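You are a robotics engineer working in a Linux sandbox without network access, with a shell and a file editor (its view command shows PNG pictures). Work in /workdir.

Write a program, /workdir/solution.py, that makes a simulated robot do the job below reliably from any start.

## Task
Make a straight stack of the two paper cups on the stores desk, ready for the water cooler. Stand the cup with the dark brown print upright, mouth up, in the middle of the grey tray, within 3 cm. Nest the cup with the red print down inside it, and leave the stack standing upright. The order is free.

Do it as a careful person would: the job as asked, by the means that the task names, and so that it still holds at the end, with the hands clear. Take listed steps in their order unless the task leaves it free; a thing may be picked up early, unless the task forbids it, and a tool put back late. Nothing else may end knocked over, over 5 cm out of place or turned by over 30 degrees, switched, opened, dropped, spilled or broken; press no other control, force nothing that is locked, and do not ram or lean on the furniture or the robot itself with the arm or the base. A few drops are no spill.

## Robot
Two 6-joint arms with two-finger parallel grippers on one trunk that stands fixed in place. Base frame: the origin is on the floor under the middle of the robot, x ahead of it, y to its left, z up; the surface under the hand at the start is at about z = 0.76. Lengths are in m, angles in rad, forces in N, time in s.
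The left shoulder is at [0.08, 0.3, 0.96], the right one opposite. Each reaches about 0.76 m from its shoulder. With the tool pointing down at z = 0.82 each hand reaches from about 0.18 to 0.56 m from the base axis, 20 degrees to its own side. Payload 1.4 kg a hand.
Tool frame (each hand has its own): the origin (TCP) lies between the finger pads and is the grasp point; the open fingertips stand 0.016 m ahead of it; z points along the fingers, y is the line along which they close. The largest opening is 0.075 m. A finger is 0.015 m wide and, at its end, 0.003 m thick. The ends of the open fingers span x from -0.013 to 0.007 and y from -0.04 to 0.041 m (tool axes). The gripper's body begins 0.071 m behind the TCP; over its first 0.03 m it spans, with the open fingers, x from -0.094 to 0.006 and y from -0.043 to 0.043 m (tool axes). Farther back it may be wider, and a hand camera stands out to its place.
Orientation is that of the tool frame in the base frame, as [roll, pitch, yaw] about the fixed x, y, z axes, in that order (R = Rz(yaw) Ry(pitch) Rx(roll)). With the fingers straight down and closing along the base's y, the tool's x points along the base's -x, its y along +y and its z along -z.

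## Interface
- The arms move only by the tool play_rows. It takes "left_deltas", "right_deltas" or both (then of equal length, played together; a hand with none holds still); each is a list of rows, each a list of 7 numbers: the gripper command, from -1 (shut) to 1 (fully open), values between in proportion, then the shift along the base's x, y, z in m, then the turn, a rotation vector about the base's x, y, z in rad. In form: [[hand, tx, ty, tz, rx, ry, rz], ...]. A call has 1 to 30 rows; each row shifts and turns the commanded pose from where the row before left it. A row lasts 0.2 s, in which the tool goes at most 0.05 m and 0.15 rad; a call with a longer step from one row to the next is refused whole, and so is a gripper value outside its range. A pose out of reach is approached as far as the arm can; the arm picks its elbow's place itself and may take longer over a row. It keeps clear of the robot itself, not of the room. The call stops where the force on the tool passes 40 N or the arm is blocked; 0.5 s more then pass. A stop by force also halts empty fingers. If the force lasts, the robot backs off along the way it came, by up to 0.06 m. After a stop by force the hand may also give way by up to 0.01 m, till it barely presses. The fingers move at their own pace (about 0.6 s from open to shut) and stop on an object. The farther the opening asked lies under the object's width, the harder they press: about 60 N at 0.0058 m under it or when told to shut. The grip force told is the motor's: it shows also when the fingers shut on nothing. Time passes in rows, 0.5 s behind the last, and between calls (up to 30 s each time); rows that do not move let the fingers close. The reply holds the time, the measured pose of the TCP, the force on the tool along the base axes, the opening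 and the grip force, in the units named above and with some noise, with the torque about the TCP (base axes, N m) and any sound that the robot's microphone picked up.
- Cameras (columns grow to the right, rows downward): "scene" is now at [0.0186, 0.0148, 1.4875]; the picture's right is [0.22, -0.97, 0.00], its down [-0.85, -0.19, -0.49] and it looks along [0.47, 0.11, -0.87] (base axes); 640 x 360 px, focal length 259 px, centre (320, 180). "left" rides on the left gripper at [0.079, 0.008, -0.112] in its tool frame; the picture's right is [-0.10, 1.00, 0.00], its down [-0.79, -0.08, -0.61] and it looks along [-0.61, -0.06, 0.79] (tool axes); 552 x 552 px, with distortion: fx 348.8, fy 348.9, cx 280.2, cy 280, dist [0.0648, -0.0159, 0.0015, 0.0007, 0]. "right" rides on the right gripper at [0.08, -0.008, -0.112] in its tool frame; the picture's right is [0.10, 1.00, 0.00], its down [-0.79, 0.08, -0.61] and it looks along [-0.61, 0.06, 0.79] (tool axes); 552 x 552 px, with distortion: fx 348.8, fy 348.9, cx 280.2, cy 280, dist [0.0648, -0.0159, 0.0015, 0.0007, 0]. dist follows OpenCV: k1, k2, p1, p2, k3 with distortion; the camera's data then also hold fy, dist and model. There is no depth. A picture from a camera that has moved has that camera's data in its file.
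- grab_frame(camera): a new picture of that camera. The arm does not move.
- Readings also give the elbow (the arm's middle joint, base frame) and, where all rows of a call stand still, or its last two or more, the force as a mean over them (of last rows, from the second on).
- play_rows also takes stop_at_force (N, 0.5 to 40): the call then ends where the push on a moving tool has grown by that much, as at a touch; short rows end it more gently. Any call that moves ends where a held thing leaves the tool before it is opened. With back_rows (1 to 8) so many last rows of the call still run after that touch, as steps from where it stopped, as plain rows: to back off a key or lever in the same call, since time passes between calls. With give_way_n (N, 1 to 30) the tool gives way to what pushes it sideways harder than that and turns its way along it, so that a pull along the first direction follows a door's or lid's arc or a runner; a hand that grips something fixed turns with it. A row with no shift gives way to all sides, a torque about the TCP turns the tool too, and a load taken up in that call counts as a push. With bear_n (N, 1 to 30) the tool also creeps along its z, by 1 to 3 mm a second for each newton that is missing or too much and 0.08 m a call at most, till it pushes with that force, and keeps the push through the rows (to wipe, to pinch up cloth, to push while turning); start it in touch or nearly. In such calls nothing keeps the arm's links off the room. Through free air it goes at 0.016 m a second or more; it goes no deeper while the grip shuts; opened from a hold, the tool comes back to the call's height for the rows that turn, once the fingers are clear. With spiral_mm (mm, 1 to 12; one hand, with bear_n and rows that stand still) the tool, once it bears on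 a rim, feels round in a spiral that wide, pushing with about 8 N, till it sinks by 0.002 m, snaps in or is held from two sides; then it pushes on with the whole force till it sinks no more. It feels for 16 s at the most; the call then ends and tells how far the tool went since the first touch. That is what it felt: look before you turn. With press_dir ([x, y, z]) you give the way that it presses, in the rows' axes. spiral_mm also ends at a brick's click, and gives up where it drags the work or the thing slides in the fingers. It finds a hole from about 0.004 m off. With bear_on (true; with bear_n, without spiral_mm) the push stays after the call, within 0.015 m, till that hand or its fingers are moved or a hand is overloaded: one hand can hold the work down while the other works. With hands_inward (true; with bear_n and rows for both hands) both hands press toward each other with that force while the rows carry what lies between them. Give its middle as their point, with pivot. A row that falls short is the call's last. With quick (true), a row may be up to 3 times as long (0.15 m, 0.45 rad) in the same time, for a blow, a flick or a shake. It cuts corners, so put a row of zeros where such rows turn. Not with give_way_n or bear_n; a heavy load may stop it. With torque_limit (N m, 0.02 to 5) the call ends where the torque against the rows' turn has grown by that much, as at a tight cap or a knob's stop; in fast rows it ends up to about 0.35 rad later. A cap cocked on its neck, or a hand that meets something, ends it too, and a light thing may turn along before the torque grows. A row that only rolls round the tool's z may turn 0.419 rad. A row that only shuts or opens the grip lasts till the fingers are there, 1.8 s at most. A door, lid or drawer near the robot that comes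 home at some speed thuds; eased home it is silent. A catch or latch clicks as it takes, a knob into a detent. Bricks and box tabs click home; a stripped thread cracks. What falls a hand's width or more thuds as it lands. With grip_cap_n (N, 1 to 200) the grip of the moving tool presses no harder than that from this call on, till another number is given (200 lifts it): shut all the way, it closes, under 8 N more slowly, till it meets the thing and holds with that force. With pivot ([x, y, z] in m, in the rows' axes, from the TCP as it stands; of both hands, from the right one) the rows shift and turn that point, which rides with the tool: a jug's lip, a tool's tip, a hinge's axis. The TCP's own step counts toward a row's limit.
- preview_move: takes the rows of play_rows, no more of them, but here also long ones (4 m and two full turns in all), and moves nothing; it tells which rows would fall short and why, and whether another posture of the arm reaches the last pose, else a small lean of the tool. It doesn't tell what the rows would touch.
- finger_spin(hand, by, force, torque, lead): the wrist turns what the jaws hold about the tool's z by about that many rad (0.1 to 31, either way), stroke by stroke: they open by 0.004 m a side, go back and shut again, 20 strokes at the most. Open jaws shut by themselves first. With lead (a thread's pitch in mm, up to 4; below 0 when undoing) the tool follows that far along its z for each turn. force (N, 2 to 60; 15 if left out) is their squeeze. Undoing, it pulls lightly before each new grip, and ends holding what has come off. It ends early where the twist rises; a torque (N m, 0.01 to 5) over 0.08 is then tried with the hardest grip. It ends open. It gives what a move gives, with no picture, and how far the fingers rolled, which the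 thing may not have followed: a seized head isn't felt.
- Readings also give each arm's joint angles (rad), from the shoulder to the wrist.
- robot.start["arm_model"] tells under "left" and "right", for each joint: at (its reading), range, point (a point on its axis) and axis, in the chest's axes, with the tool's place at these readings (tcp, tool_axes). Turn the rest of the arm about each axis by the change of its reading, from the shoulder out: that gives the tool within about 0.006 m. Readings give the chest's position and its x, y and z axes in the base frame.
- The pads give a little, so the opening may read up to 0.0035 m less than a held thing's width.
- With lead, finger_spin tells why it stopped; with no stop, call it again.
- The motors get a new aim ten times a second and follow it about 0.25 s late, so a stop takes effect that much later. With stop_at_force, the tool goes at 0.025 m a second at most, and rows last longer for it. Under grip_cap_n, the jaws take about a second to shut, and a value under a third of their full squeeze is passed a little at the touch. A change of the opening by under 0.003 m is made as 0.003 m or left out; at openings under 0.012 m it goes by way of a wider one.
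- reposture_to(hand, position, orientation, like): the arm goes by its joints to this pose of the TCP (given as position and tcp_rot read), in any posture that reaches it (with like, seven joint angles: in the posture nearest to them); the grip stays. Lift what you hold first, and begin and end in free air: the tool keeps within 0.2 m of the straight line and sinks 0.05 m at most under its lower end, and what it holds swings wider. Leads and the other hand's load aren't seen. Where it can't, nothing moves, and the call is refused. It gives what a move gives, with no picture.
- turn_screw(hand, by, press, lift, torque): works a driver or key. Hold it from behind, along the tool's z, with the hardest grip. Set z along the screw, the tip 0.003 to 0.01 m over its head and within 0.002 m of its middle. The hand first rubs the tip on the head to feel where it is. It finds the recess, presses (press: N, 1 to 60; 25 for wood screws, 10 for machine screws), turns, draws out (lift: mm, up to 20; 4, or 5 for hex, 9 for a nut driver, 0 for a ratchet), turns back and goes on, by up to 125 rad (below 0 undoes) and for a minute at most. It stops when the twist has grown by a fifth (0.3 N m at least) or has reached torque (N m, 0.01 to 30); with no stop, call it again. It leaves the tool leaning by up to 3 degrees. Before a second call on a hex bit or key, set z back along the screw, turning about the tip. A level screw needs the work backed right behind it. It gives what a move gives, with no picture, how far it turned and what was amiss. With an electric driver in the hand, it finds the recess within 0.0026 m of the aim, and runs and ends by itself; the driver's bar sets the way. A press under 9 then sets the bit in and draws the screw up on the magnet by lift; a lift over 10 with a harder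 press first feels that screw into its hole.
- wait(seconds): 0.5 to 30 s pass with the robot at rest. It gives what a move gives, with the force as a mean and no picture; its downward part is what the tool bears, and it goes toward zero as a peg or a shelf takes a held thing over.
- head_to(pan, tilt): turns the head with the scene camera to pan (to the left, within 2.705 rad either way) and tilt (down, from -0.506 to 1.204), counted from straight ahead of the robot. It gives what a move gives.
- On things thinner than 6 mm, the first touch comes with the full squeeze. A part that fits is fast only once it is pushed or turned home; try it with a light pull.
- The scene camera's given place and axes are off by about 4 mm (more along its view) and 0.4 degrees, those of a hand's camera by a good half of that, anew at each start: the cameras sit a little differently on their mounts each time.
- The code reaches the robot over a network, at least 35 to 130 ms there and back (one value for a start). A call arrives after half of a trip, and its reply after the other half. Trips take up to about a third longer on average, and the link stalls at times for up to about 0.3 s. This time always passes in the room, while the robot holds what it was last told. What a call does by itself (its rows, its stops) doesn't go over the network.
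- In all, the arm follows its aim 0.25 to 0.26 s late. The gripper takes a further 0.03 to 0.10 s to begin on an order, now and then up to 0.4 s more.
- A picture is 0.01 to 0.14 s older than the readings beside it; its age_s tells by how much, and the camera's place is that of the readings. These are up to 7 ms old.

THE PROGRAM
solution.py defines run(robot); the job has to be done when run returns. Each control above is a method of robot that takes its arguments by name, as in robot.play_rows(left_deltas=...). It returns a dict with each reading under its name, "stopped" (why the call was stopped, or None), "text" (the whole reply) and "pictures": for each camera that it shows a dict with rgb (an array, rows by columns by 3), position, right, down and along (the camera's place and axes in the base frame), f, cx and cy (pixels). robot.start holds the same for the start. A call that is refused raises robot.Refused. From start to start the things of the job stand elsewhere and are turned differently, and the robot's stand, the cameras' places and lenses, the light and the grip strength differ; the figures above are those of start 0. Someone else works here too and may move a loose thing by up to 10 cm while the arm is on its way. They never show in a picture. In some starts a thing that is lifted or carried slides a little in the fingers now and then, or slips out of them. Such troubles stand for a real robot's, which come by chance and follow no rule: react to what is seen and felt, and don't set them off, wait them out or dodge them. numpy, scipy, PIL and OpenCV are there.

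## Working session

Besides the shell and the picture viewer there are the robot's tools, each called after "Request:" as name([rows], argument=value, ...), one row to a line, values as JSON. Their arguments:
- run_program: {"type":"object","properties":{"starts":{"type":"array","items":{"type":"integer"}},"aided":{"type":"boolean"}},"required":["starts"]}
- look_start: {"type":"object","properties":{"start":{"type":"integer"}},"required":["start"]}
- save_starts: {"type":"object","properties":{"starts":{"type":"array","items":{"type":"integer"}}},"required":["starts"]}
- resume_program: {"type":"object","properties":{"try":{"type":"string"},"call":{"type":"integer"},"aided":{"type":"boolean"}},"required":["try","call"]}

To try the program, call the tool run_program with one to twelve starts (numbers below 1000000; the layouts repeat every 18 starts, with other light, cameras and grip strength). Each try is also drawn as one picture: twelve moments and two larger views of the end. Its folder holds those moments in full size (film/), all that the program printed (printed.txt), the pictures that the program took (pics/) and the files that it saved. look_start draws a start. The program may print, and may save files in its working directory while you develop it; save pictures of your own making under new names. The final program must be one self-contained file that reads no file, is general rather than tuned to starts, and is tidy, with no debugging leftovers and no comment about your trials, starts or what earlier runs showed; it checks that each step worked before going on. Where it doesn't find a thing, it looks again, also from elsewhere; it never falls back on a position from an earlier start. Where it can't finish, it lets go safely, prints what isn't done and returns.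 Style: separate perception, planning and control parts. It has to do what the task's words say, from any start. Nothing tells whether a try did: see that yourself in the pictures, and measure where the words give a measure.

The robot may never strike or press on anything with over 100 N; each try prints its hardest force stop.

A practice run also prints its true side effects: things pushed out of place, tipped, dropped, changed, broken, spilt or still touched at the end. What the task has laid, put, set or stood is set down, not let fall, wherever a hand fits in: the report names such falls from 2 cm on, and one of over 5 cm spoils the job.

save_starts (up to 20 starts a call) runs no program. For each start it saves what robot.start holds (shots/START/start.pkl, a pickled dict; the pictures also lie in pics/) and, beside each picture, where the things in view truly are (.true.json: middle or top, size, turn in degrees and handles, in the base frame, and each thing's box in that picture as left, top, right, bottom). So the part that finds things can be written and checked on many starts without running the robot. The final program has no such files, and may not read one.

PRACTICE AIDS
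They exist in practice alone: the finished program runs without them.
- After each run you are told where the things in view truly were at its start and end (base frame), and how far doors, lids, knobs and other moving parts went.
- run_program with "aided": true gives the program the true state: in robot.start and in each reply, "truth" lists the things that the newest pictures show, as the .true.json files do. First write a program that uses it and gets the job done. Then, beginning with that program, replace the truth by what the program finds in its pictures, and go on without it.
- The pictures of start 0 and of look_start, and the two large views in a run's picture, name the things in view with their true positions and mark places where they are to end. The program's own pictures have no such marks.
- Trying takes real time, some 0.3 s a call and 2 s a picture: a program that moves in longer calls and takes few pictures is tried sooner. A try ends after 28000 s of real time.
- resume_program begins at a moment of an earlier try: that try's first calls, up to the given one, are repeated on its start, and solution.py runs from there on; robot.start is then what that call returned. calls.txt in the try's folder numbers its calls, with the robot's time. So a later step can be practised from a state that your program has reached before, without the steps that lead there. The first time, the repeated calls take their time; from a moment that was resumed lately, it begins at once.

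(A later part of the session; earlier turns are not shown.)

View /workdir/pics/sheet0.png

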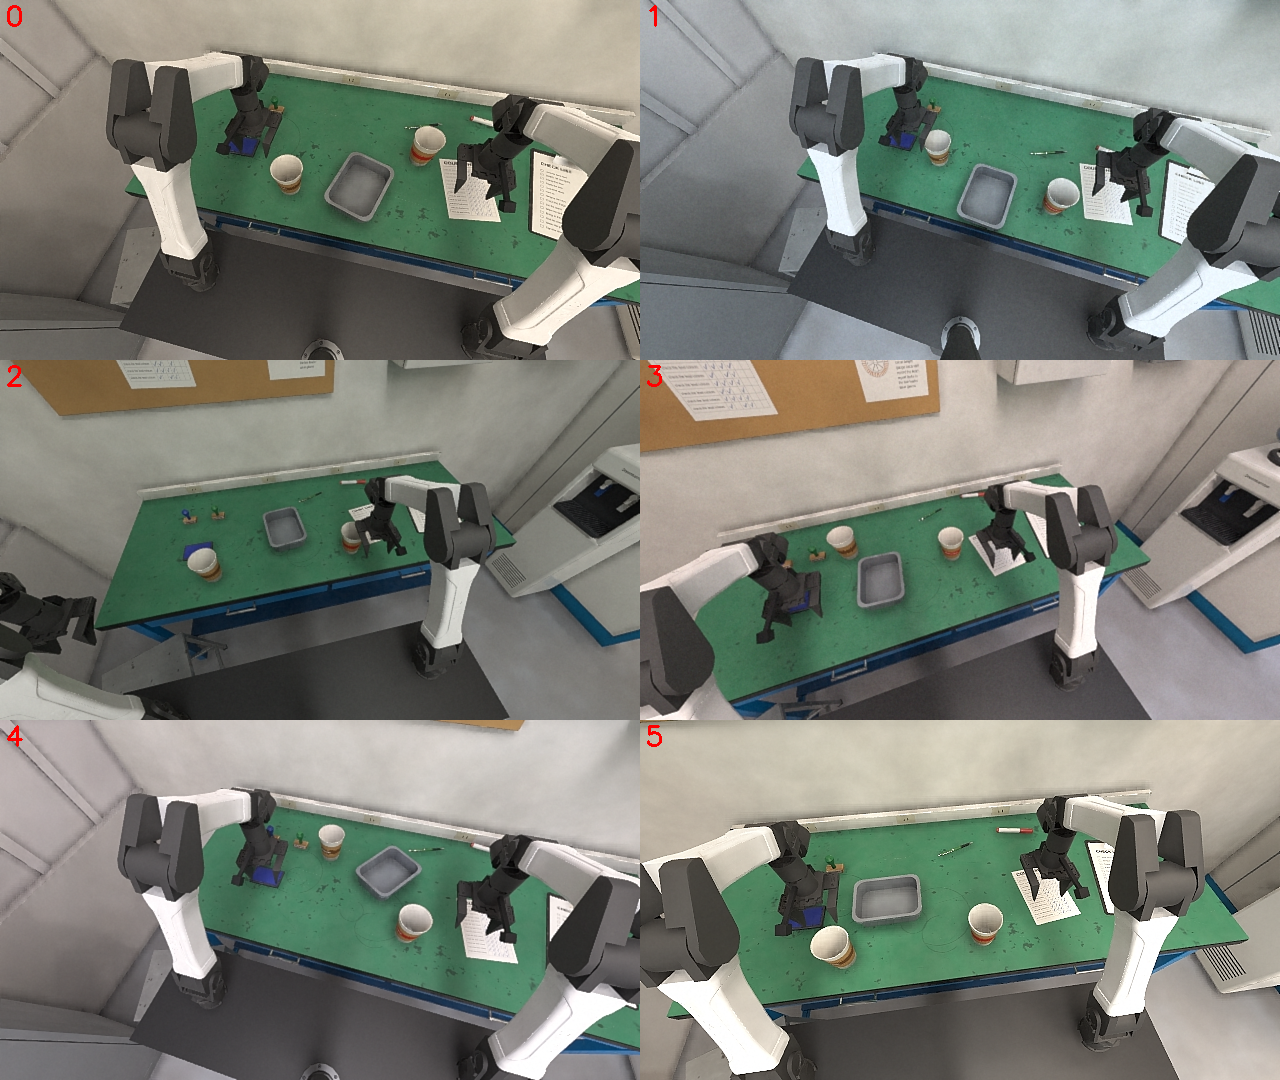

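View /workdir/pics/sheet1.png

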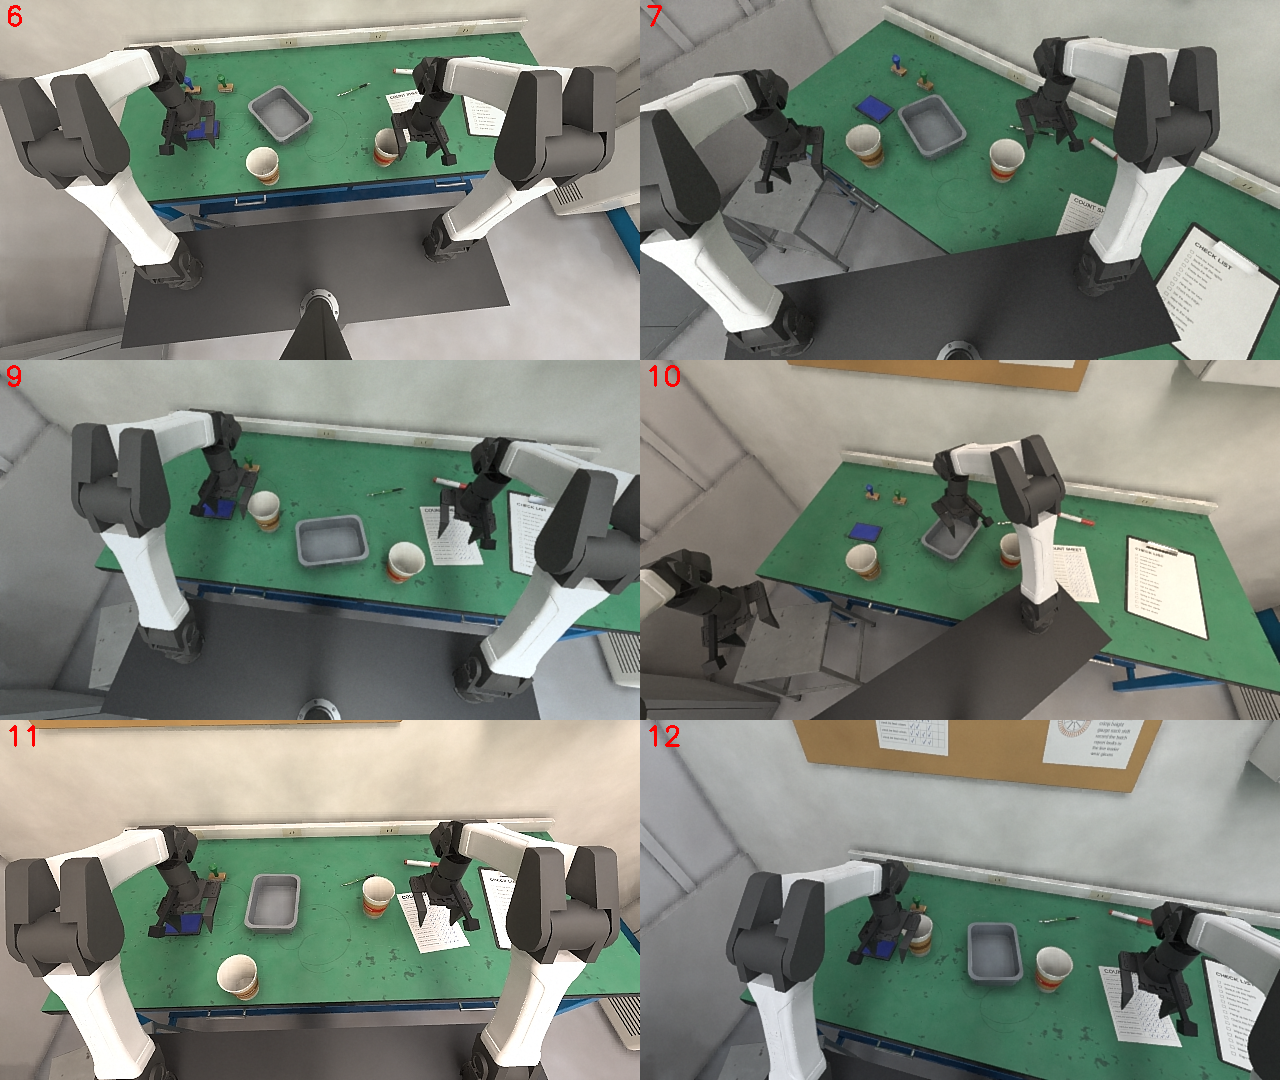

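View /workdir/pics/sheet2.png

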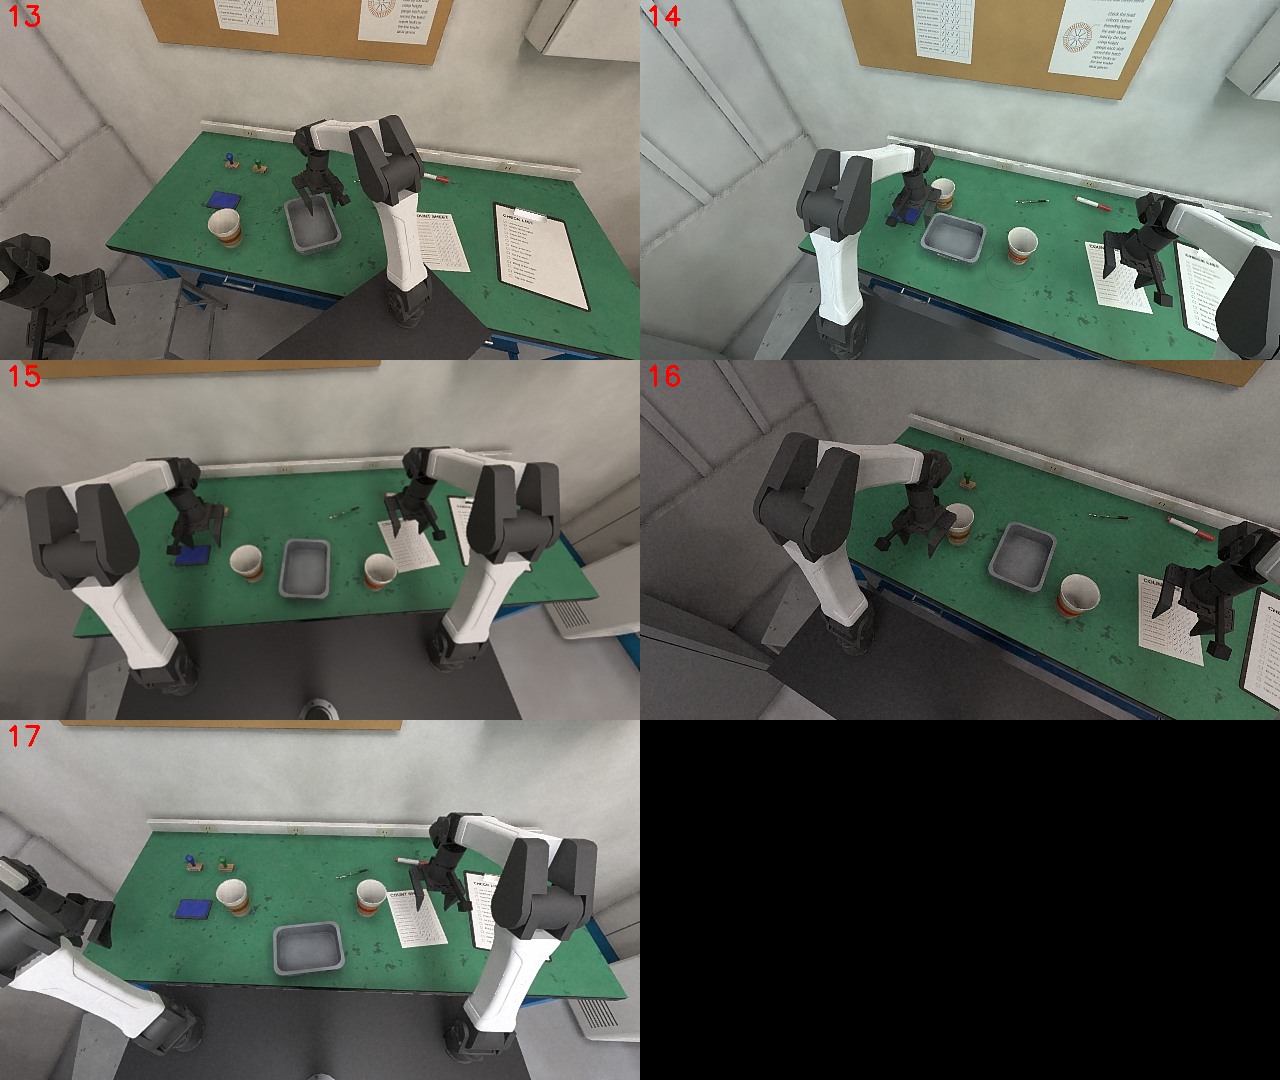

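```bash
cd /workdir; cat > tools_zoom.py <<'E'
import json,glob,pickle,os,cv2,numpy as np
rows=[];hand=[]
for i in range(18):
    if not os.path.exists(f'shots/{i}/start.pkl'): continue
    s=pickle.load(open(f'shots/{i}/start.pkl','rb'))
    t=json.load(open(f'shots/{i}/pics/000_scene.true.json'))
    im=s['pictures']['scene']['rgb'][:,:,::-1].copy()
    for th in t['things']:
        if th['name']=='paper cup' and 'box' in th:
            b=th['box'];cx=(b[0]+b[2])//2;cy=(b[1]+b[3])//2
            c=cv2.resize(im[cy-30:cy+30,cx-30:cx+30],None,fx=3.5,fy=3.5,interpolation=cv2.INTER_CUBIC)
            cv2.putText(c,f"{i} {th['centre'][1]}",(5,15),0,0.5,(0,255,255),1)
            rows.append(c)
    for h in('left','right'):
        t=json.load(open(f'shots/{i}/pics/000_{h}.true.json'))
        if any(th['name']=='paper cup' and 'box' in th and (th['box'][2]-th['box'][0])>100 for th in t['things']):
            c=s['pictures'][h]['rgb'][:,:,::-1].copy(); cv2.putText(c,f"{i} {h}",(5,25),0,0.8,(0,255,255),2); hand.append(c)
while len(rows)%6: rows.append(rows[0]*0)
cv2.imwrite('pics/cups.png',np.vstack([np.hstack(rows[j:j+6]) for j in range(0,len(rows),6)]))
print(len(hand))
while len(hand)%3: hand.append(hand[0]*0)
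cv2.imwrite('pics/hands.png',np.vstack([np.hstack(hand[j:j+3]) for j in range(0,len(hand),3)]))
E
python3 tools_zoom.py
```

```text
17
```

View /workdir/pics/cups.png

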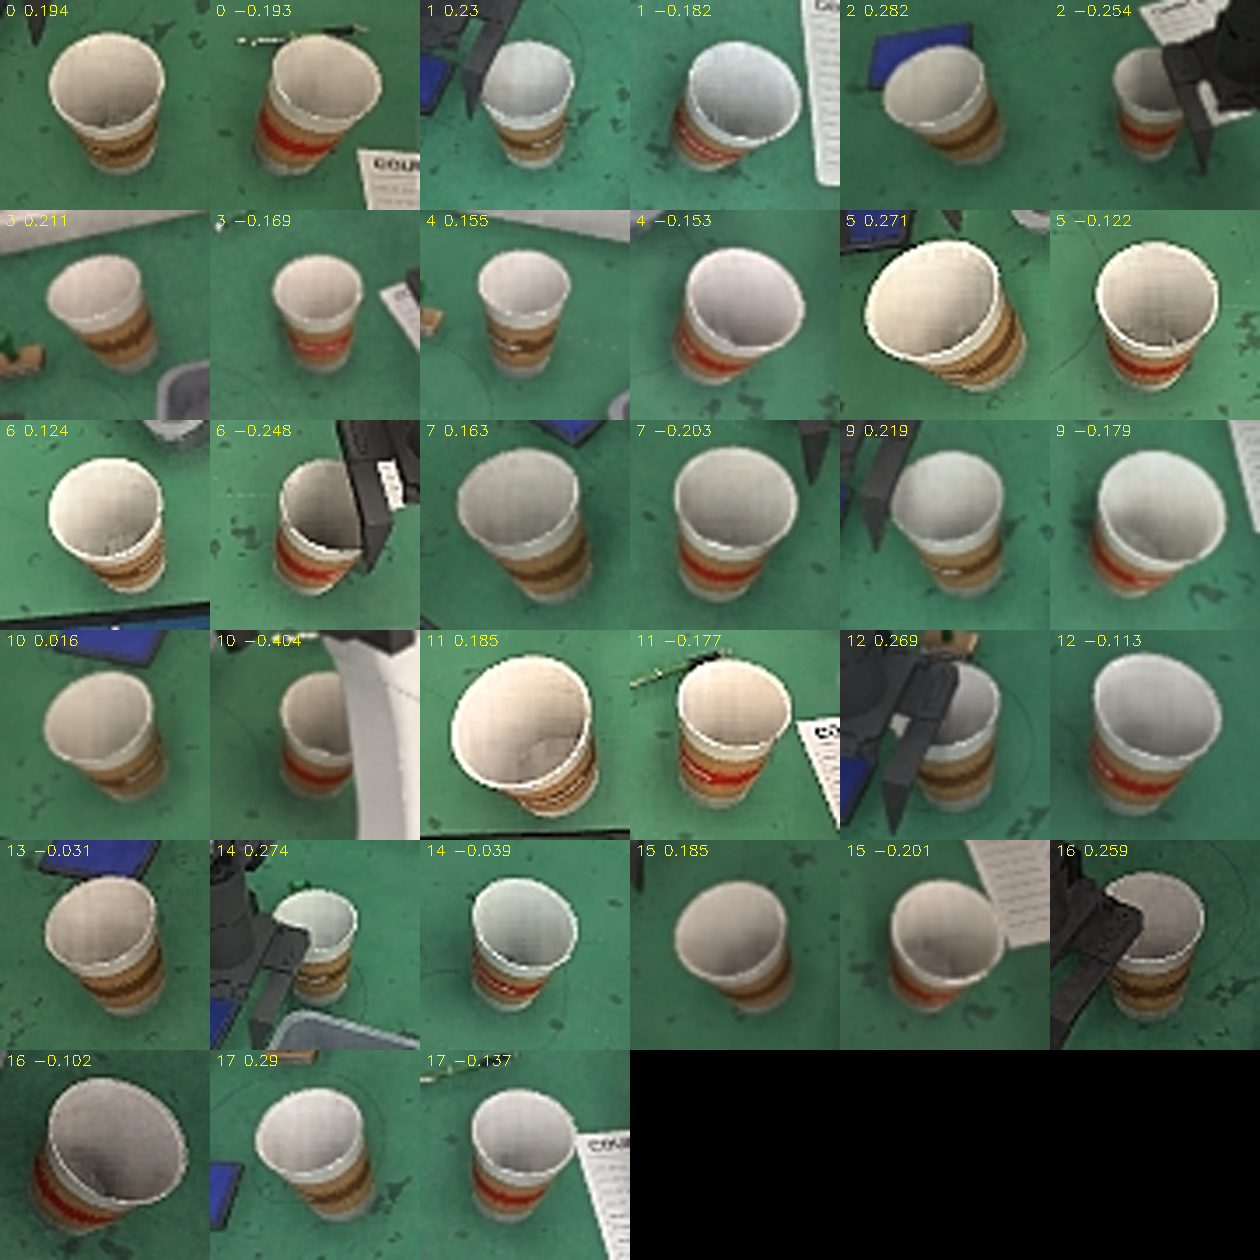

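View /workdir/pics/hands.png

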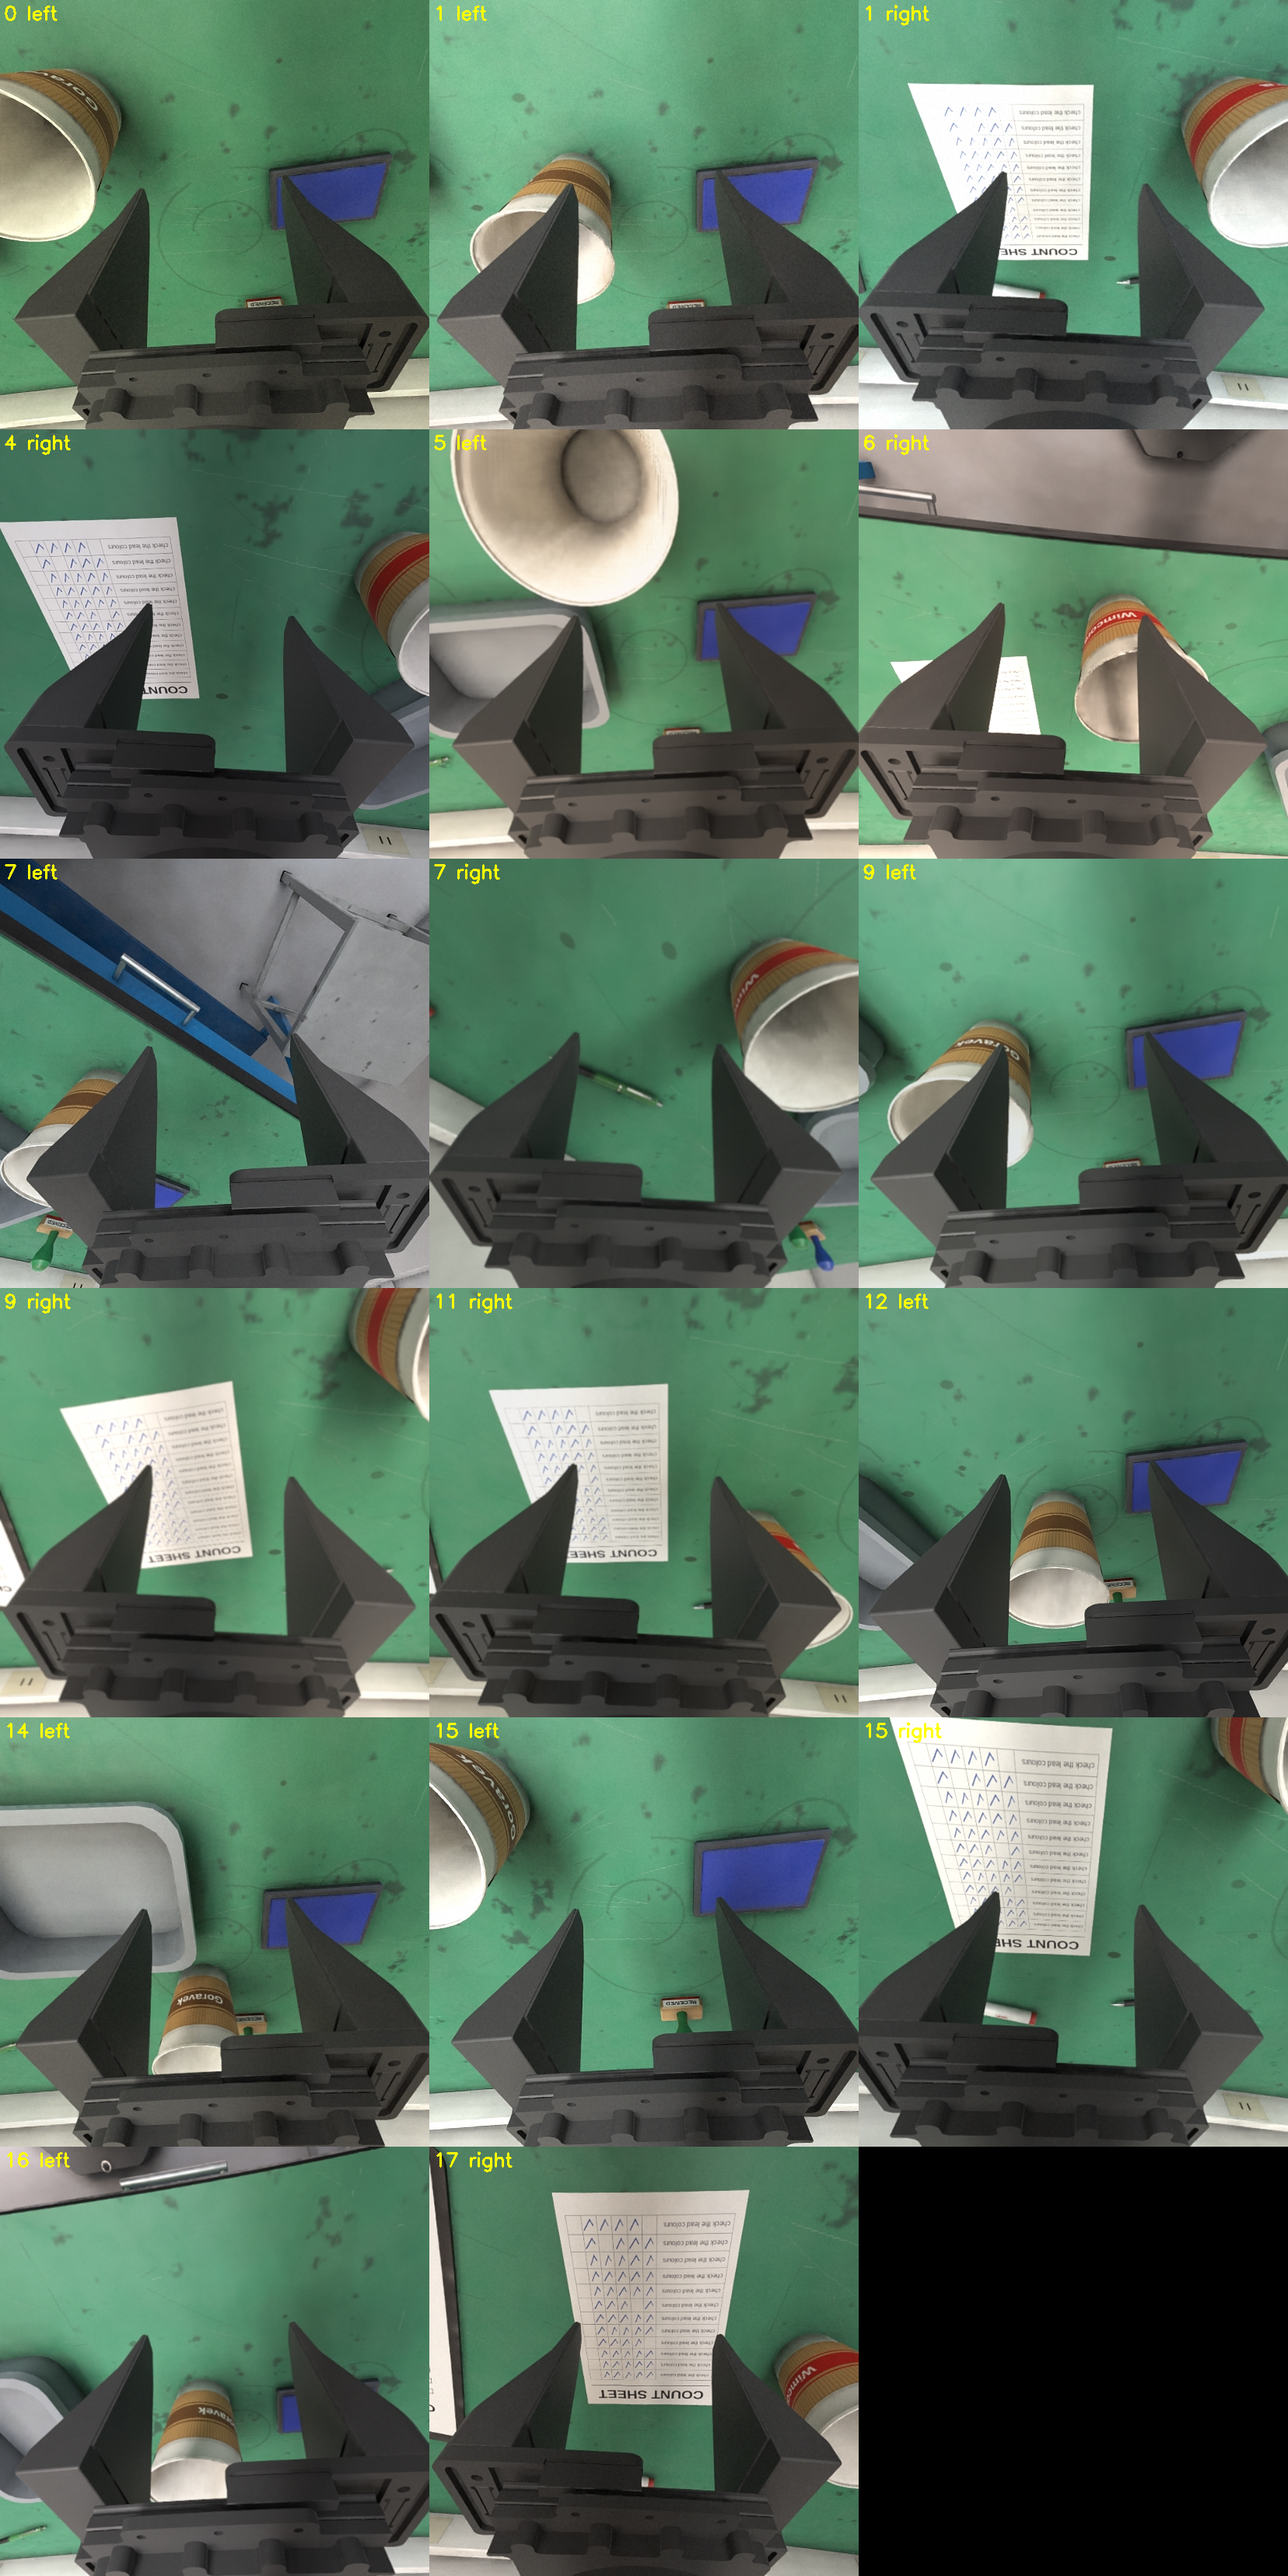

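Request:
save_starts(starts=[18,20,26,31,44,62])

```text
shots/18: start.pkl, pics/000_scene.true.json, pics/000_right.true.json, pics/000_left.true.json
shots/20: start.pkl, pics/000_scene.true.json, pics/000_right.true.json, pics/000_left.true.json
start 26: the simulator could not run this start; take another
shots/31: start.pkl, pics/000_scene.true.json, pics/000_right.true.json, pics/000_left.true.json
start 44: the simulator could not run this start; take another
shots/62: start.pkl, pics/000_scene.true.json, pics/000_right.true.json, pics/000_left.true.json
```

```bash
cd /workdir; python3 - <<'E'
import json,pickle,os,numpy as np
np.set_printoptions(precision=4,suppress=True,linewidth=150)
for i in (0,18,2,20,26,44,62,13,31):
    if not os.path.exists(f'shots/{i}/start.pkl'): continue
    s=pickle.load(open(f'shots/{i}/start.pkl','rb'))
    t=json.load(open(f'shots/{i}/pics/000_scene.true.json'))
    print(i,s['head pan, tilt'],s['left_position'],[(th['name'],th['centre'],th['yaw']) for th in t['things'] if th['name'] in('paper cup','parts tray') and 'centre' in th])
from scipy.spatial.transform import Rotation as Ro
for i in range(8):
    s=pickle.load(open(f'shots/{i}/start.pkl','rb'))
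    for h in('left','right'):
        p=s['pictures'][h];R=Ro.from_euler('xyz',s[h+'_tcp_rot']).as_matrix()
        print(i,h,R.T@(p['position']-s[h+'_position']),R.T@p['along'],p['f'],p['cx'],p['cy'],p['dist'])
E
```

```text
0 [0.225, 1.063] [0.3976, 0.2979, 0.885] [('paper cup', [0.371, 0.194, 0.816], -123.0), ('paper cup', [0.563, -0.193, 0.816], 68.0), ('parts tray', [0.4, -0.016, 0.785], 162.0)]
18 [0.195, 0.915] [0.3977, 0.2974, 0.885] [('paper cup', [0.371, 0.194, 0.816], -123.0), ('paper cup', [0.563, -0.193, 0.816], 68.0), ('parts tray', [0.4, -0.016, 0.785], 162.0)]
2 [-0.222, 0.909] [0.2951, 0.5657, 0.8873] [('paper cup', [0.508, 0.282, 0.816], 68.0), ('paper cup', [0.516, -0.254, 0.816], -15.0), ('parts tray', [0.656, -0.005, 0.785], -173.0)]
20 [-0.061, 1.1] [0.2947, 0.5658, 0.8865] [('paper cup', [0.508, 0.282, 0.816], 68.0), ('paper cup', [0.516, -0.254, 0.816], -15.0), ('parts tray', [0.656, -0.005, 0.785], -173.0)]
62 [-0.234, 0.939] [0.3936, 0.3015, 0.8896] [('paper cup', [0.554, 0.191, 0.816], -2.0), ('paper cup', [0.381, -0.253, 0.816], -51.0), ('parts tray', [0.407, -0.011, 0.785], -136.0)]
13 [-0.579, 0.824] [0.397, 0.3012, 0.8857] [('paper cup', [0.528, -0.031, 0.816], 73.0), ('parts tray', [0.426, -0.271, 0.785], -16.0)]
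31 [-0.658, 1.004] [0.3965, 0.3005, 0.8854] [('paper cup', [0.528, -0.031, 0.816], 73.0), ('parts tray', [0.426, -0.271, 0.785], -16.0)]
0 left [ 0.0796  0.0084 -0.1123] [-0.6094 -0.0591  0.7907] 348.8 280.2 280.0 [ 0.0648 -0.0159  0.0015  0.0007  0.    ]
0 right [ 0.0799 -0.0081 -0.1121] [-0.6093  0.0592  0.7907] 348.8 280.2 280.0 [ 0.0648 -0.0159  0.0015  0.0007  0.    ]
1 left [ 0.0793  0.0073 -0.1127] [-0.6087 -0.0585  0.7912] 348.8 280.2 280.0 [ 0.0648 -0.0159  0.0015  0.0007  0.    ]
1 right [ 0.0791 -0.0067 -0.1118] [-0.6081  0.0604  0.7915] 348.8 280.2 280.0 [ 0.0648 -0.0159  0.0015  0.0007  0.    ]
2 left [ 0.0798  0.0077 -0.1123] [-0.6084 -0.0595  0.7915] 348.8 280.2 280.0 [ 0.0648 -0.0159  0.0015  0.0007  0.    ]
2 right [ 0.0789 -0.0078 -0.1121] [-0.6082  0.0608  0.7915] 348.8 280.2 280.0 [ 0.0648 -0.0159  0.0015  0.0007  0.    ]
3 left [ 0.079   0.0079 -0.1125] [-0.6092 -0.0584  0.7908] 348.8 280.2 280.0 [ 0.0648 -0.0159  0.0015  0.0007  0.    ]
3 right [ 0.0802 -0.0077 -0.1119] [-0.6103  0.0605  0.7899] 348.8 280.2 280.0 [ 0.0648 -0.0159  0.0015  0.0007  0.    ]
4 left [ 0.0789  0.0075 -0.1124] [-0.6095 -0.0578  0.7906] 348.8 280.2 280.0 [ 0.0648 -0.0159  0.0015  0.0007  0.    ]
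4 right [ 0.0805 -0.0072 -0.1119] [-0.6097  0.0614  0.7903] 348.8 280.2 280.0 [ 0.0648 -0.0159  0.0015  0.0007  0.    ]
5 left [ 0.0797  0.0085 -0.1125] [-0.6111 -0.0604  0.7891] 348.8 280.2 280.0 [ 0.0648 -0.0159  0.0015  0.0007  0.    ]
5 right [ 0.0798 -0.0084 -0.1119] [-0.6107  0.0587  0.7898] 348.8 280.2 280.0 [ 0.0648 -0.0159  0.0015  0.0007  0.    ]
6 left [ 0.0786  0.0074 -0.1119] [-0.6081 -0.0603  0.7916] 348.8 280.2 280.0 [ 0.0648 -0.0159  0.0015  0.0007  0.    ]
6 right [ 0.0798 -0.0068 -0.112 ] [-0.6084  0.0586  0.7914] 348.8 280.2 280.0 [ 0.0648 -0.0159  0.0015  0.0007  0.    ]
7 left [ 0.0801  0.0077 -0.1125] [-0.6096 -0.0603  0.7905] 348.8 280.2 280.0 [ 0.0648 -0.0159  0.0015  0.0007  0.    ]
7 right [ 0.0782 -0.0085 -0.1121] [-0.6093  0.0615  0.7905] 348.8 280.2 280.0 [ 0.0648 -0.0159  0.0015  0.0007  0.    ]
```

```bash
mkdir -p /workdir/dev && cd /workdir/dev; cat > kin.py <<'E'
import numpy as np, time
from scipy.spatial.transform import Rotation
UP=np.array([0,0,1.])
def rot(v): return Rotation.from_rotvec(v).as_matrix()
def rotvec(R): return Rotation.from_matrix(R).as_rotvec()
def unit(v): return np.asarray(v,float)/np.linalg.norm(v)
def pose(R,p):
    T=np.eye(4);T[:3,:3]=R;T[:3,3]=p;return T
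class Kin:
    def __init__(s,start,hand):
        m=start['arm_model'][hand]
        P=np.array(m['point'])+np.array(start['chest position']);A=np.array(m['axis']);q=np.array(m['at'])
        s.base=P[0].copy(); s.base[2]=P[1][2]
        s.off=np.linalg.norm((P[1]-P[0])[:2])
        s.l1=np.linalg.norm(P[3]-P[1]);s.l2=np.linalg.norm(P[4]-P[3])
        W=P[5]+A[5]*np.dot(P[6]-P[5],A[5])
        s.l3=np.linalg.norm(W-P[4])
        R=np.array(m['tool_axes']).T
        s.w=R.T@(W-np.array(m['tcp'])-np.array(start['chest position']))
        s.bend0=q[3]-np.arccos(np.dot(unit(P[3]-P[1]),unit(P[4]-P[3])))
        s.range=np.array(m['range'])
    def ik(s,T):
        R,p=T[:3,:3],T[:3,3]
        W=p+R@s.w-s.base
        az=np.arctan2(W[1],W[0]);r=np.hypot(W[0],W[1])-s.off
        M=rot([0,0,-az])@R
        z=M[:,2]
        side=np.arcsin(np.clip(z[1],-1,1))
        pit=np.arctan2(z[0],z[2])%(2*np.pi)
        x0=np.array([np.cos(pit),0,-np.sin(pit)])
        roll=np.arctan2(np.dot(np.cross(x0,M[:,0]),z),np.dot(x0,M[:,0]))
        a,b=r-s.l3*np.sin(pit),W[2]-s.l3*np.cos(pit)
        d=np.hypot(a,b)
        c=(d*d-s.l1**2-s.l2**2)/(2*s.l1*s.l2)
        if abs(c)>1: return None
        bend=np.arccos(c)
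        j2=np.arctan2(a,b)-np.arctan2(s.l2*np.sin(bend),s.l1+s.l2*np.cos(bend))
        j4=bend+s.bend0
        return np.array([az,j2,j4,pit-j2-j4,side,roll,s.l1+s.l2-d])
ALPHA=np.radians(7)
def grasp(theta,s,depth=0.0,R=0.044,H=0.112):
    g=np.array([-np.sin(ALPHA),0,-np.cos(ALPHA)]);n=np.array([np.cos(ALPHA),0,-np.sin(ALPHA)])
    y=s*n;x0=np.cross(y,g)
    z=np.cos(theta)*g-np.sin(theta)*x0
    return pose(np.column_stack([np.cross(y,z),y,z]),np.array([R,0,H])+depth*g)
E
python3 - <<'E'
from kin import *
import pickle
np.set_printoptions(precision=4,suppress=True,linewidth=150)
for i in (0,2):
  s=pickle.load(open(f'../shots/{i}/start.pkl','rb'))
  for h in('left','right'):
    k=Kin(s,h);print(k.base,k.off,k.l1,k.l2,k.l3,k.w,k.bend0)
    print(k.ik(pose(Rotation.from_euler('xyz',s[h+'_tcp_rot']).as_matrix(),s[h+'_position'])),s[h+'_joint angles'])
for lift in (0.004,0.02,0.07,0.135):
  print('lift',lift)
  for th in (0,15,25,35,45,55,65):
    G=grasp(np.radians(th),1);best=[];
    for d in np.arange(0.1,0.85,0.005):
        for yaw in np.radians(np.arange(0,360,10)):
            T=pose(rot([0,0,yaw]),[k.base[0]+d,k.base[1],0.76+lift])@G
            q=k.ik(T)
            if q is not None and q[6]>0.012 and abs(q[3])<1.45 and abs(q[4])<1.4 and abs(q[5])<1.9 and q[2]<2.95: best.append((round(d,3),round(np.degrees(yaw))))
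    side=[b[0] for b in best if b[1]==90]
    print('  ',th,'min',best[0],'max',best[-1],'side',side[:1],side[-1:])
E
```

```text
[0.0599 0.2999 0.96  ] 0.020000249998437525 0.2639909468144694 0.25232211555866446 0.07403460417057292 [-0.0439  0.     -0.1662] 0.23999551046253598
[-0.0037  0.4661  1.6276  1.0449 -0.0056  0.0049  0.1193] [0.003, 0.466, 0.0, 1.628, 1.044, 1.566, -0.005]
[ 0.0599 -0.3001  0.96  ] 0.020000249998437525 0.264037383716776 0.25225909299765586 0.07398967470135574 [-0.0439  0.0001 -0.1663] 0.23970232186291218
[ 0.004   0.4674  1.6294  1.0478 -0.0046 -0.0046  0.1196] [0.005, 0.468, 0.0, 1.628, 1.047, 1.576, -0.003]
[0.06   0.2999 0.96  ] 0.020021238722916217 0.26394586566188155 0.25226971677155385 0.07403659619199676 [-0.044   0.     -0.1663] 0.24023856432404278
[0.7567 0.4682 1.6151 1.0441 0.0108 0.7531 0.1172] [-0.757, 0.469, 0.0, 1.614, 1.045, 1.581, -0.754]
[ 0.06   -0.3001  0.96  ] 0.020000249998437525 0.26394912388564584 0.252299128020689 0.07394340936795564 [-0.0441 -0.     -0.1663] 0.24037299850670224
[-0.0044  0.4682  1.6287  1.0427  0.0046 -0.005   0.1194] [-0.005, 0.468, 0.0, 1.628, 1.044, 1.566, -0.005]
lift 0.004
   0 min (np.float64(0.1), 0) max (np.float64(0.58), 200) side [np.float64(0.1)] [np.float64(0.45)]
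   15 min (np.float64(0.1), 0) max (np.float64(0.57), 180) side [np.float64(0.1)] [np.float64(0.51)]
   25 min (np.float64(0.1), 0) max (np.float64(0.595), 150) side [np.float64(0.1)] [np.float64(0.555)]
   35 min (np.float64(0.1), 10) max (np.float64(0.63), 130) side [np.float64(0.1)] [np.float64(0.6)]
   45 min (np.float64(0.1), 30) max (np.float64(0.665), 120) side [np.float64(0.1)] [np.float64(0.645)]
   55 min (np.float64(0.1), 70) max (np.float64(0.7), 120) side [np.float64(0.1)] [np.float64(0.68)]
   65 min (np.float64(0.125), 70) max (np.float64(0.73), 110) side [np.float64(0.125)] [np.float64(0.715)]
lift 0.02
   0 min (np.float64(0.1), 0) max (np.float64(0.575), 200) side [np.float64(0.1)] [np.float64(0.44)]
   15 min (np.float64(0.1), 0) max (np.float64(0.565), 180) side [np.float64(0.1)] [np.float64(0.505)]
   25 min (np.float64(0.1), 0) max (np.float64(0.59), 140) side [np.float64(0.1)] [np.float64(0.55)]
   35 min (np.float64(0.1), 10) max (np.float64(0.625), 130) side [np.float64(0.1)] [np.float64(0.595)]
   45 min (np.float64(0.1), 30) max (np.float64(0.66), 120) side [np.float64(0.1)] [np.float64(0.64)]
   55 min (np.float64(0.1), 70) max (np.float64(0.695), 120) side [np.float64(0.1)] [np.float64(0.68)]
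   65 min (np.float64(0.125), 70) max (np.float64(0.725), 120) side [np.float64(0.125)] [np.float64(0.715)]
lift 0.07
   0 min (np.float64(0.1), 0) max (np.float64(0.555), 200) side [np.float64(0.1)] [np.float64(0.395)]
   15 min (np.float64(0.1), 0) max (np.float64(0.545), 170) side [np.float64(0.1)] [np.float64(0.485)]
   25 min (np.float64(0.1), 0) max (np.float64(0.57), 140) side [np.float64(0.1)] [np.float64(0.53)]
   35 min (np.float64(0.1), 20) max (np.float64(0.605), 130) side [np.float64(0.1)] [np.float64(0.575)]
   45 min (np.float64(0.1), 40) max (np.float64(0.645), 120) side [np.float64(0.1)] [np.float64(0.62)]
   55 min (np.float64(0.11), 60) max (np.float64(0.68), 120) side [np.float64(0.12)] [np.float64(0.665)]
   65 min (np.float64(0.13), 70) max (np.float64(0.715), 120) side [np.float64(0.135)] [np.float64(0.705)]
lift 0.135
   0 min (np.float64(0.175), 110) max (np.float64(0.48), 200) side [np.float64(0.205)] [np.float64(0.245)]
   15 min (np.float64(0.11), 90) max (np.float64(0.5), 150) side [np.float64(0.11)] [np.float64(0.44)]
   25 min (np.float64(0.1), 90) max (np.float64(0.53), 150) side [np.float64(0.1)] [np.float64(0.49)]
   35 min (np.float64(0.1), 110) max (np.float64(0.57), 130) side [np.float64(0.105)] [np.float64(0.54)]
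   45 min (np.float64(0.11), 120) max (np.float64(0.615), 120) side [np.float64(0.115)] [np.float64(0.59)]
   55 min (np.float64(0.13), 80) max (np.float64(0.655), 120) side [np.float64(0.13)] [np.float64(0.64)]
   65 min (np.float64(0.145), 80) max (np.float64(0.695), 120) side [np.float64(0.145)] [np.float64(0.68)]
```

```bash
cd /workdir/dev; cat > exp_common.py <<'E'
import pickle
np.set_printoptions(precision=4,suppress=True,linewidth=170)
class Bot:
    def __init__(s,robot):
        s.r=robot;s.last=robot.start;s.log=[];s.grip={'left':1,'right':1}
    def T(s,h): return pose(Rotation.from_euler('xyz',s.last[h+'_tcp_rot']).as_matrix(),s.last[h+'_position'])
    def rows(s,h,rows,**k):
        s.last=s.r.play_rows(**{h+'_deltas':rows},**k)
        if s.last['stopped']: print('STOP',s.last['stopped'])
        return s.last
    def move(s,h,T,step=0.03,astep=0.12,**k):
        C=s.T(h);d=T[:3,3]-C[:3,3];w=rotvec(T[:3,:3]@C[:3,:3].T)
        n=max(1,int(np.ceil(max(np.linalg.norm(d)/step,np.linalg.norm(w)/astep))))
        r=[[s.grip[h],*map(float,d/n),*map(float,w/n)]]*n
        for i in range(0,n,30): s.rows(h,r[i:i+30],**k)
        C=s.T(h)
        print('  move',h,'asked',d*1e3,'err mm',(C[:3,3]-T[:3,3])*1e3,'deg',np.degrees(rotvec(C[:3,:3]@T[:3,:3].T)),'F',s.last[h+'_force'],'pics',list(s.last.get('pictures',{})))
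    def setgrip(s,h,g,n=1,**k):
        s.grip[h]=g;s.rows(h,[[g,0,0,0,0,0,0]]*n,**k)
        print('  grip',g,s.last[h+'_gripper_width'],s.last[h+'_finger_force'])
    def snap(s,tag,*cams):
        for c in cams:
            r=s.r.grab_frame(camera=c)
            d={k:v for k,v in r.items() if k!='pictures'};d['pictures']={k:dict(v) for k,v in r['pictures'].items()}
            s.log.append((tag,c,d,{k:v for k,v in s.last.items() if k!='pictures'}))
        cups=[t for t in r.get('truth',[]) if t['name']=='paper cup' and 'centre' in t]
        print(tag,[(t['centre'],t.get('tilt'),t.get('yaw')) for t in cups])
        return cups
    def save(s): pickle.dump(s.log,open('log.pkl','wb'))
E
cat > exp1.py <<'E'
def run(robot):
    b=Bot(robot);h='left';k=Kin(robot.start,h)
    print(type(robot.start.get('truth')),str(robot.start.get('truth'))[:300])
    T=b.T(h);T[2,3]=0.95;b.move(h,T);b.move(h,T);b.move(h,T)
    print(b.last['text'])
    for th in (25,45,55,0):
        cups=b.snap('before','scene')
        c=max(cups,key=lambda t:t['centre'][1])['centre']
        az=np.arctan2(c[1]-k.base[1],c[0]-k.base[0])
        C=pose(rot([0,0,az+np.pi/2]),[c[0],c[1],0.76]);G=C@grasp(np.radians(th),1,0.0)
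        A=G.copy();A[2,3]+=0.05
        print('theta',th,k.ik(A))
        b.setgrip(h,0.2)
        b.move(h,A);b.move(h,A)
        b.snap(f'hover{th}','scene',h)
        b.move(h,G,0.015);b.move(h,G)
        b.snap(f'at{th}',h)
        b.setgrip(h,-1,grip_cap_n=15)
        b.snap(f'shut{th}',h)
        b.move(h,A,0.015)
        print(b.last[h+'_gripper_width'])
        b.snap(f'lift{th}','scene',h)
        b.move(h,G,0.01)
        b.setgrip(h,-0.2)
        b.snap(f'open{th}',h)
        A[2,3]+=0.02
        b.move(h,A,0.015)
    b.save()
E
cat kin.py exp_common.py exp1.py > ../solution.py
```

```text
(no output)
```

Request:
run_program(starts=[0], aided=true)

```text
start 0: the program ran to its end; ended at 70 s after 75 calls; force stops 0; side effects: none; picture: runs/003_start0/film.png
truly, at the start (base frame, m): paper cup middle [0.371, 0.194, 0.816], turned -123.0 degrees; count parts tray top [0.4, -0.016, 0.764], turned 162.0 degrees; paper cup middle [0.563, -0.193, 0.816], turned 68.0 degrees; count sheet middle [0.485, -0.35, 0.76], its own corners [[0.371, -0.291, 0.76], [0.391, -0.438, 0.76], [0.599, -0.409, 0.76], [0.579, -0.262, 0.761]], 100% lying open; ink pad middle [0.485, 0.4, 0.766], turned -90.0 degrees; stores desk cards drawer middle [0.399, 0.262, 0.647], slid to 0.0 (shut 0.0, open 0.288); stores desk pens drawer middle [0.399, -0.458, 0.647], slid to 0.0 (shut 0.0, open 0.288); received stamp middle [0.665, 0.33, 0.795], turned -90.0 degrees; parts tray middle [0.4, -0.016, 0.785], turned 162.0 degrees; pen middle [0.705, -0.206, 0.765], turned -70.0 degrees; clipboard middle [0.515, -0.65, 0.769], turned -100.0 degrees; marker pen middle [0.765, -0.436, 0.769], turned -100.0 degrees
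truly, at the end (base frame, m): paper cup middle [0.397, 0.211, 0.816], turned -117.0 degrees; count parts tray top [0.4, -0.016, 0.764], turned 162.0 degrees; paper cup middle [0.563, -0.193, 0.816], turned 68.0 degrees; count sheet middle [0.485, -0.35, 0.76], its own corners [[0.371, -0.291, 0.76], [0.391, -0.438, 0.76], [0.599, -0.409, 0.76], [0.579, -0.262, 0.761]], 100% lying open; ink pad middle [0.485, 0.4, 0.766], turned -90.0 degrees; stores desk pens drawer middle [0.399, -0.458, 0.647], slid to 0.0 (shut 0.0, open 0.288); stores desk cards drawer middle [0.399, 0.262, 0.647], slid to 0.0 (shut 0.0, open 0.288); parts tray middle [0.4, -0.016, 0.785], turned 162.0 degrees; received stamp middle [0.665, 0.33, 0.795], turned -90.0 degrees; pen middle [0.705, -0.206, 0.765], turned -70.0 degrees; issued stamp middle [0.665, 0.45, 0.795], turned -90.0 degrees; clipboard middle [0.515, -0.65, 0.769], turned -100.0 degrees; marker pen middle [0.765, -0.436, 0.769], turned -100.0 degrees
truly, parts that move: stores desk cards drawer slides from 0 (shut) to 288 (open) mm: 0 at the start, 0 to 0 on the way, 0 at the end; stores desk pens drawer slides from 0 (shut) to 288 (open) mm: 0 at the start, 0 to 0 on the way, 0 at the end
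224 -0.5996  0.1857] F [-0.1, 1.4, 3.8] pics []
  move left asked [ 0.0096  0.243  -2.2   ] err mm [-1.1096  0.257  -1.5   ] deg [-0.1025  0.2051  0.2077] F [-1.6, -0.6, 1.1] pics []
at55 [([0.389, 0.204, 0.816], 0, -123.0), ([0.563, -0.193, 0.816], 0, 68.0)]
  grip -1 0.0052 18.1
shut55 [([0.39, 0.206, 0.817], 2, -123.0), ([0.563, -0.193, 0.816], 0, 68.0)]
  move left asked [ 1.3096  0.243  52.    ] err mm [-1.8096  0.257  -4.5   ] deg [-0.0854  1.0098  0.2305] F [0.2, 0.1, -4.2] pics []
0.0051
lift55 [([0.389, 0.207, 0.864], 1, -123.0), ([0.563, -0.193, 0.816], 0, 68.0)]
  move left asked [  1.8096  -0.257  -45.5   ] err mm [ 2.6904 -0.543   7.    ] deg [ 0.1814 -0.8077 -0.2057] F [-2.9, 1.2, 2.1] pics []
  grip -0.2 0.0301 0.1
open55 [([0.397, 0.207, 0.816], 0, -123.0), ([0.563, -0.193, 0.816], 0, 68.0)]
  move left asked [-2.9904  0.243  63.8   ] err mm [-1.5096  0.557  -6.1   ] deg [ 0.1979  0.1713 -0.1757] F [1.4, 0.2, -2.5] pics []
before [([0.397, 0.207, 0.816], 0, -123.0), ([0.563, -0.193, 0.816], 0, 68.0)]
theta 0 [-0.107   0.5133  1.4126  1.2355 -0.1206  0.1631  0.0862]
  grip 0.2 0.0451 0.0
  move left asked [  9.29     2.9187 -14.2   ] err mm [ 1.21   -0.0187  6.7   ] deg [-0.3175 -0.8638  0.5905] F [-7.7, 1.5, -2.1] pics []
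  move left asked [-1.21    0.0187 -6.7   ] err mm [ 0.61   -0.6187  0.8   ] deg [-0.2194 -0.0582 -0.0966] F [-1.5, 0.8, 1.0] pics []
hover0 [([0.397, 0.207, 0.816], 0, -123.0), ([0.563, -0.193, 0.816], 0, 68.0)]
  move left asked [ -0.61     0.6187 -50.8   ] err mm [0.81   0.9813 2.2   ] deg [ 0.3329 -0.2109 -0.096 ] F [1.2, -0.2, 1.2] pics []
  move left asked [-0.81   -0.9813 -2.2   ] err mm [-0.09    1.6813 -1.2   ] deg [0.1329 0.1417 0.0181] F [-6.2, -0.1, 0.4] pics []
at0 [([0.397, 0.207, 0.816], 0, -123.0), ([0.563, -0.193, 0.816], 0, 68.0)]
  grip -1 0.0047 14.1
shut0 [([0.401, 0.208, 0.818], 3, -118.0), ([0.563, -0.193, 0.816], 0, 68.0)]
  move left asked [-0.51   -0.2813 52.9   ] err mm [-2.49   -0.1187 -9.6   ] deg [ 0.2998  1.1655 -0.3253] F [0.3, 1.0, -1.9] pics []
0.0044
lift0 [([0.396, 0.211, 0.859], 5, -117.0), ([0.563, -0.193, 0.816], 0, 68.0)]
  move left asked [  2.49     0.1187 -40.4   ] err mm [ 2.91   -0.6187 11.7   ] deg [-0.1502 -1.3252  0.1925] F [1.4, -0.1, 1.0] pics []
  grip -0.2 0.03 0.1
open0 [([0.397, 0.211, 0.816], 0, -117.0), ([0.563, -0.193, 0.816], 0, 68.0)]
  move left asked [-2.51    0.6187 59.9   ] err mm [-2.59   -0.7187 -8.7   ] deg [0.2399 1.1819 0.1337] F [-2.4, 0.4, -2.7] pics []
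```

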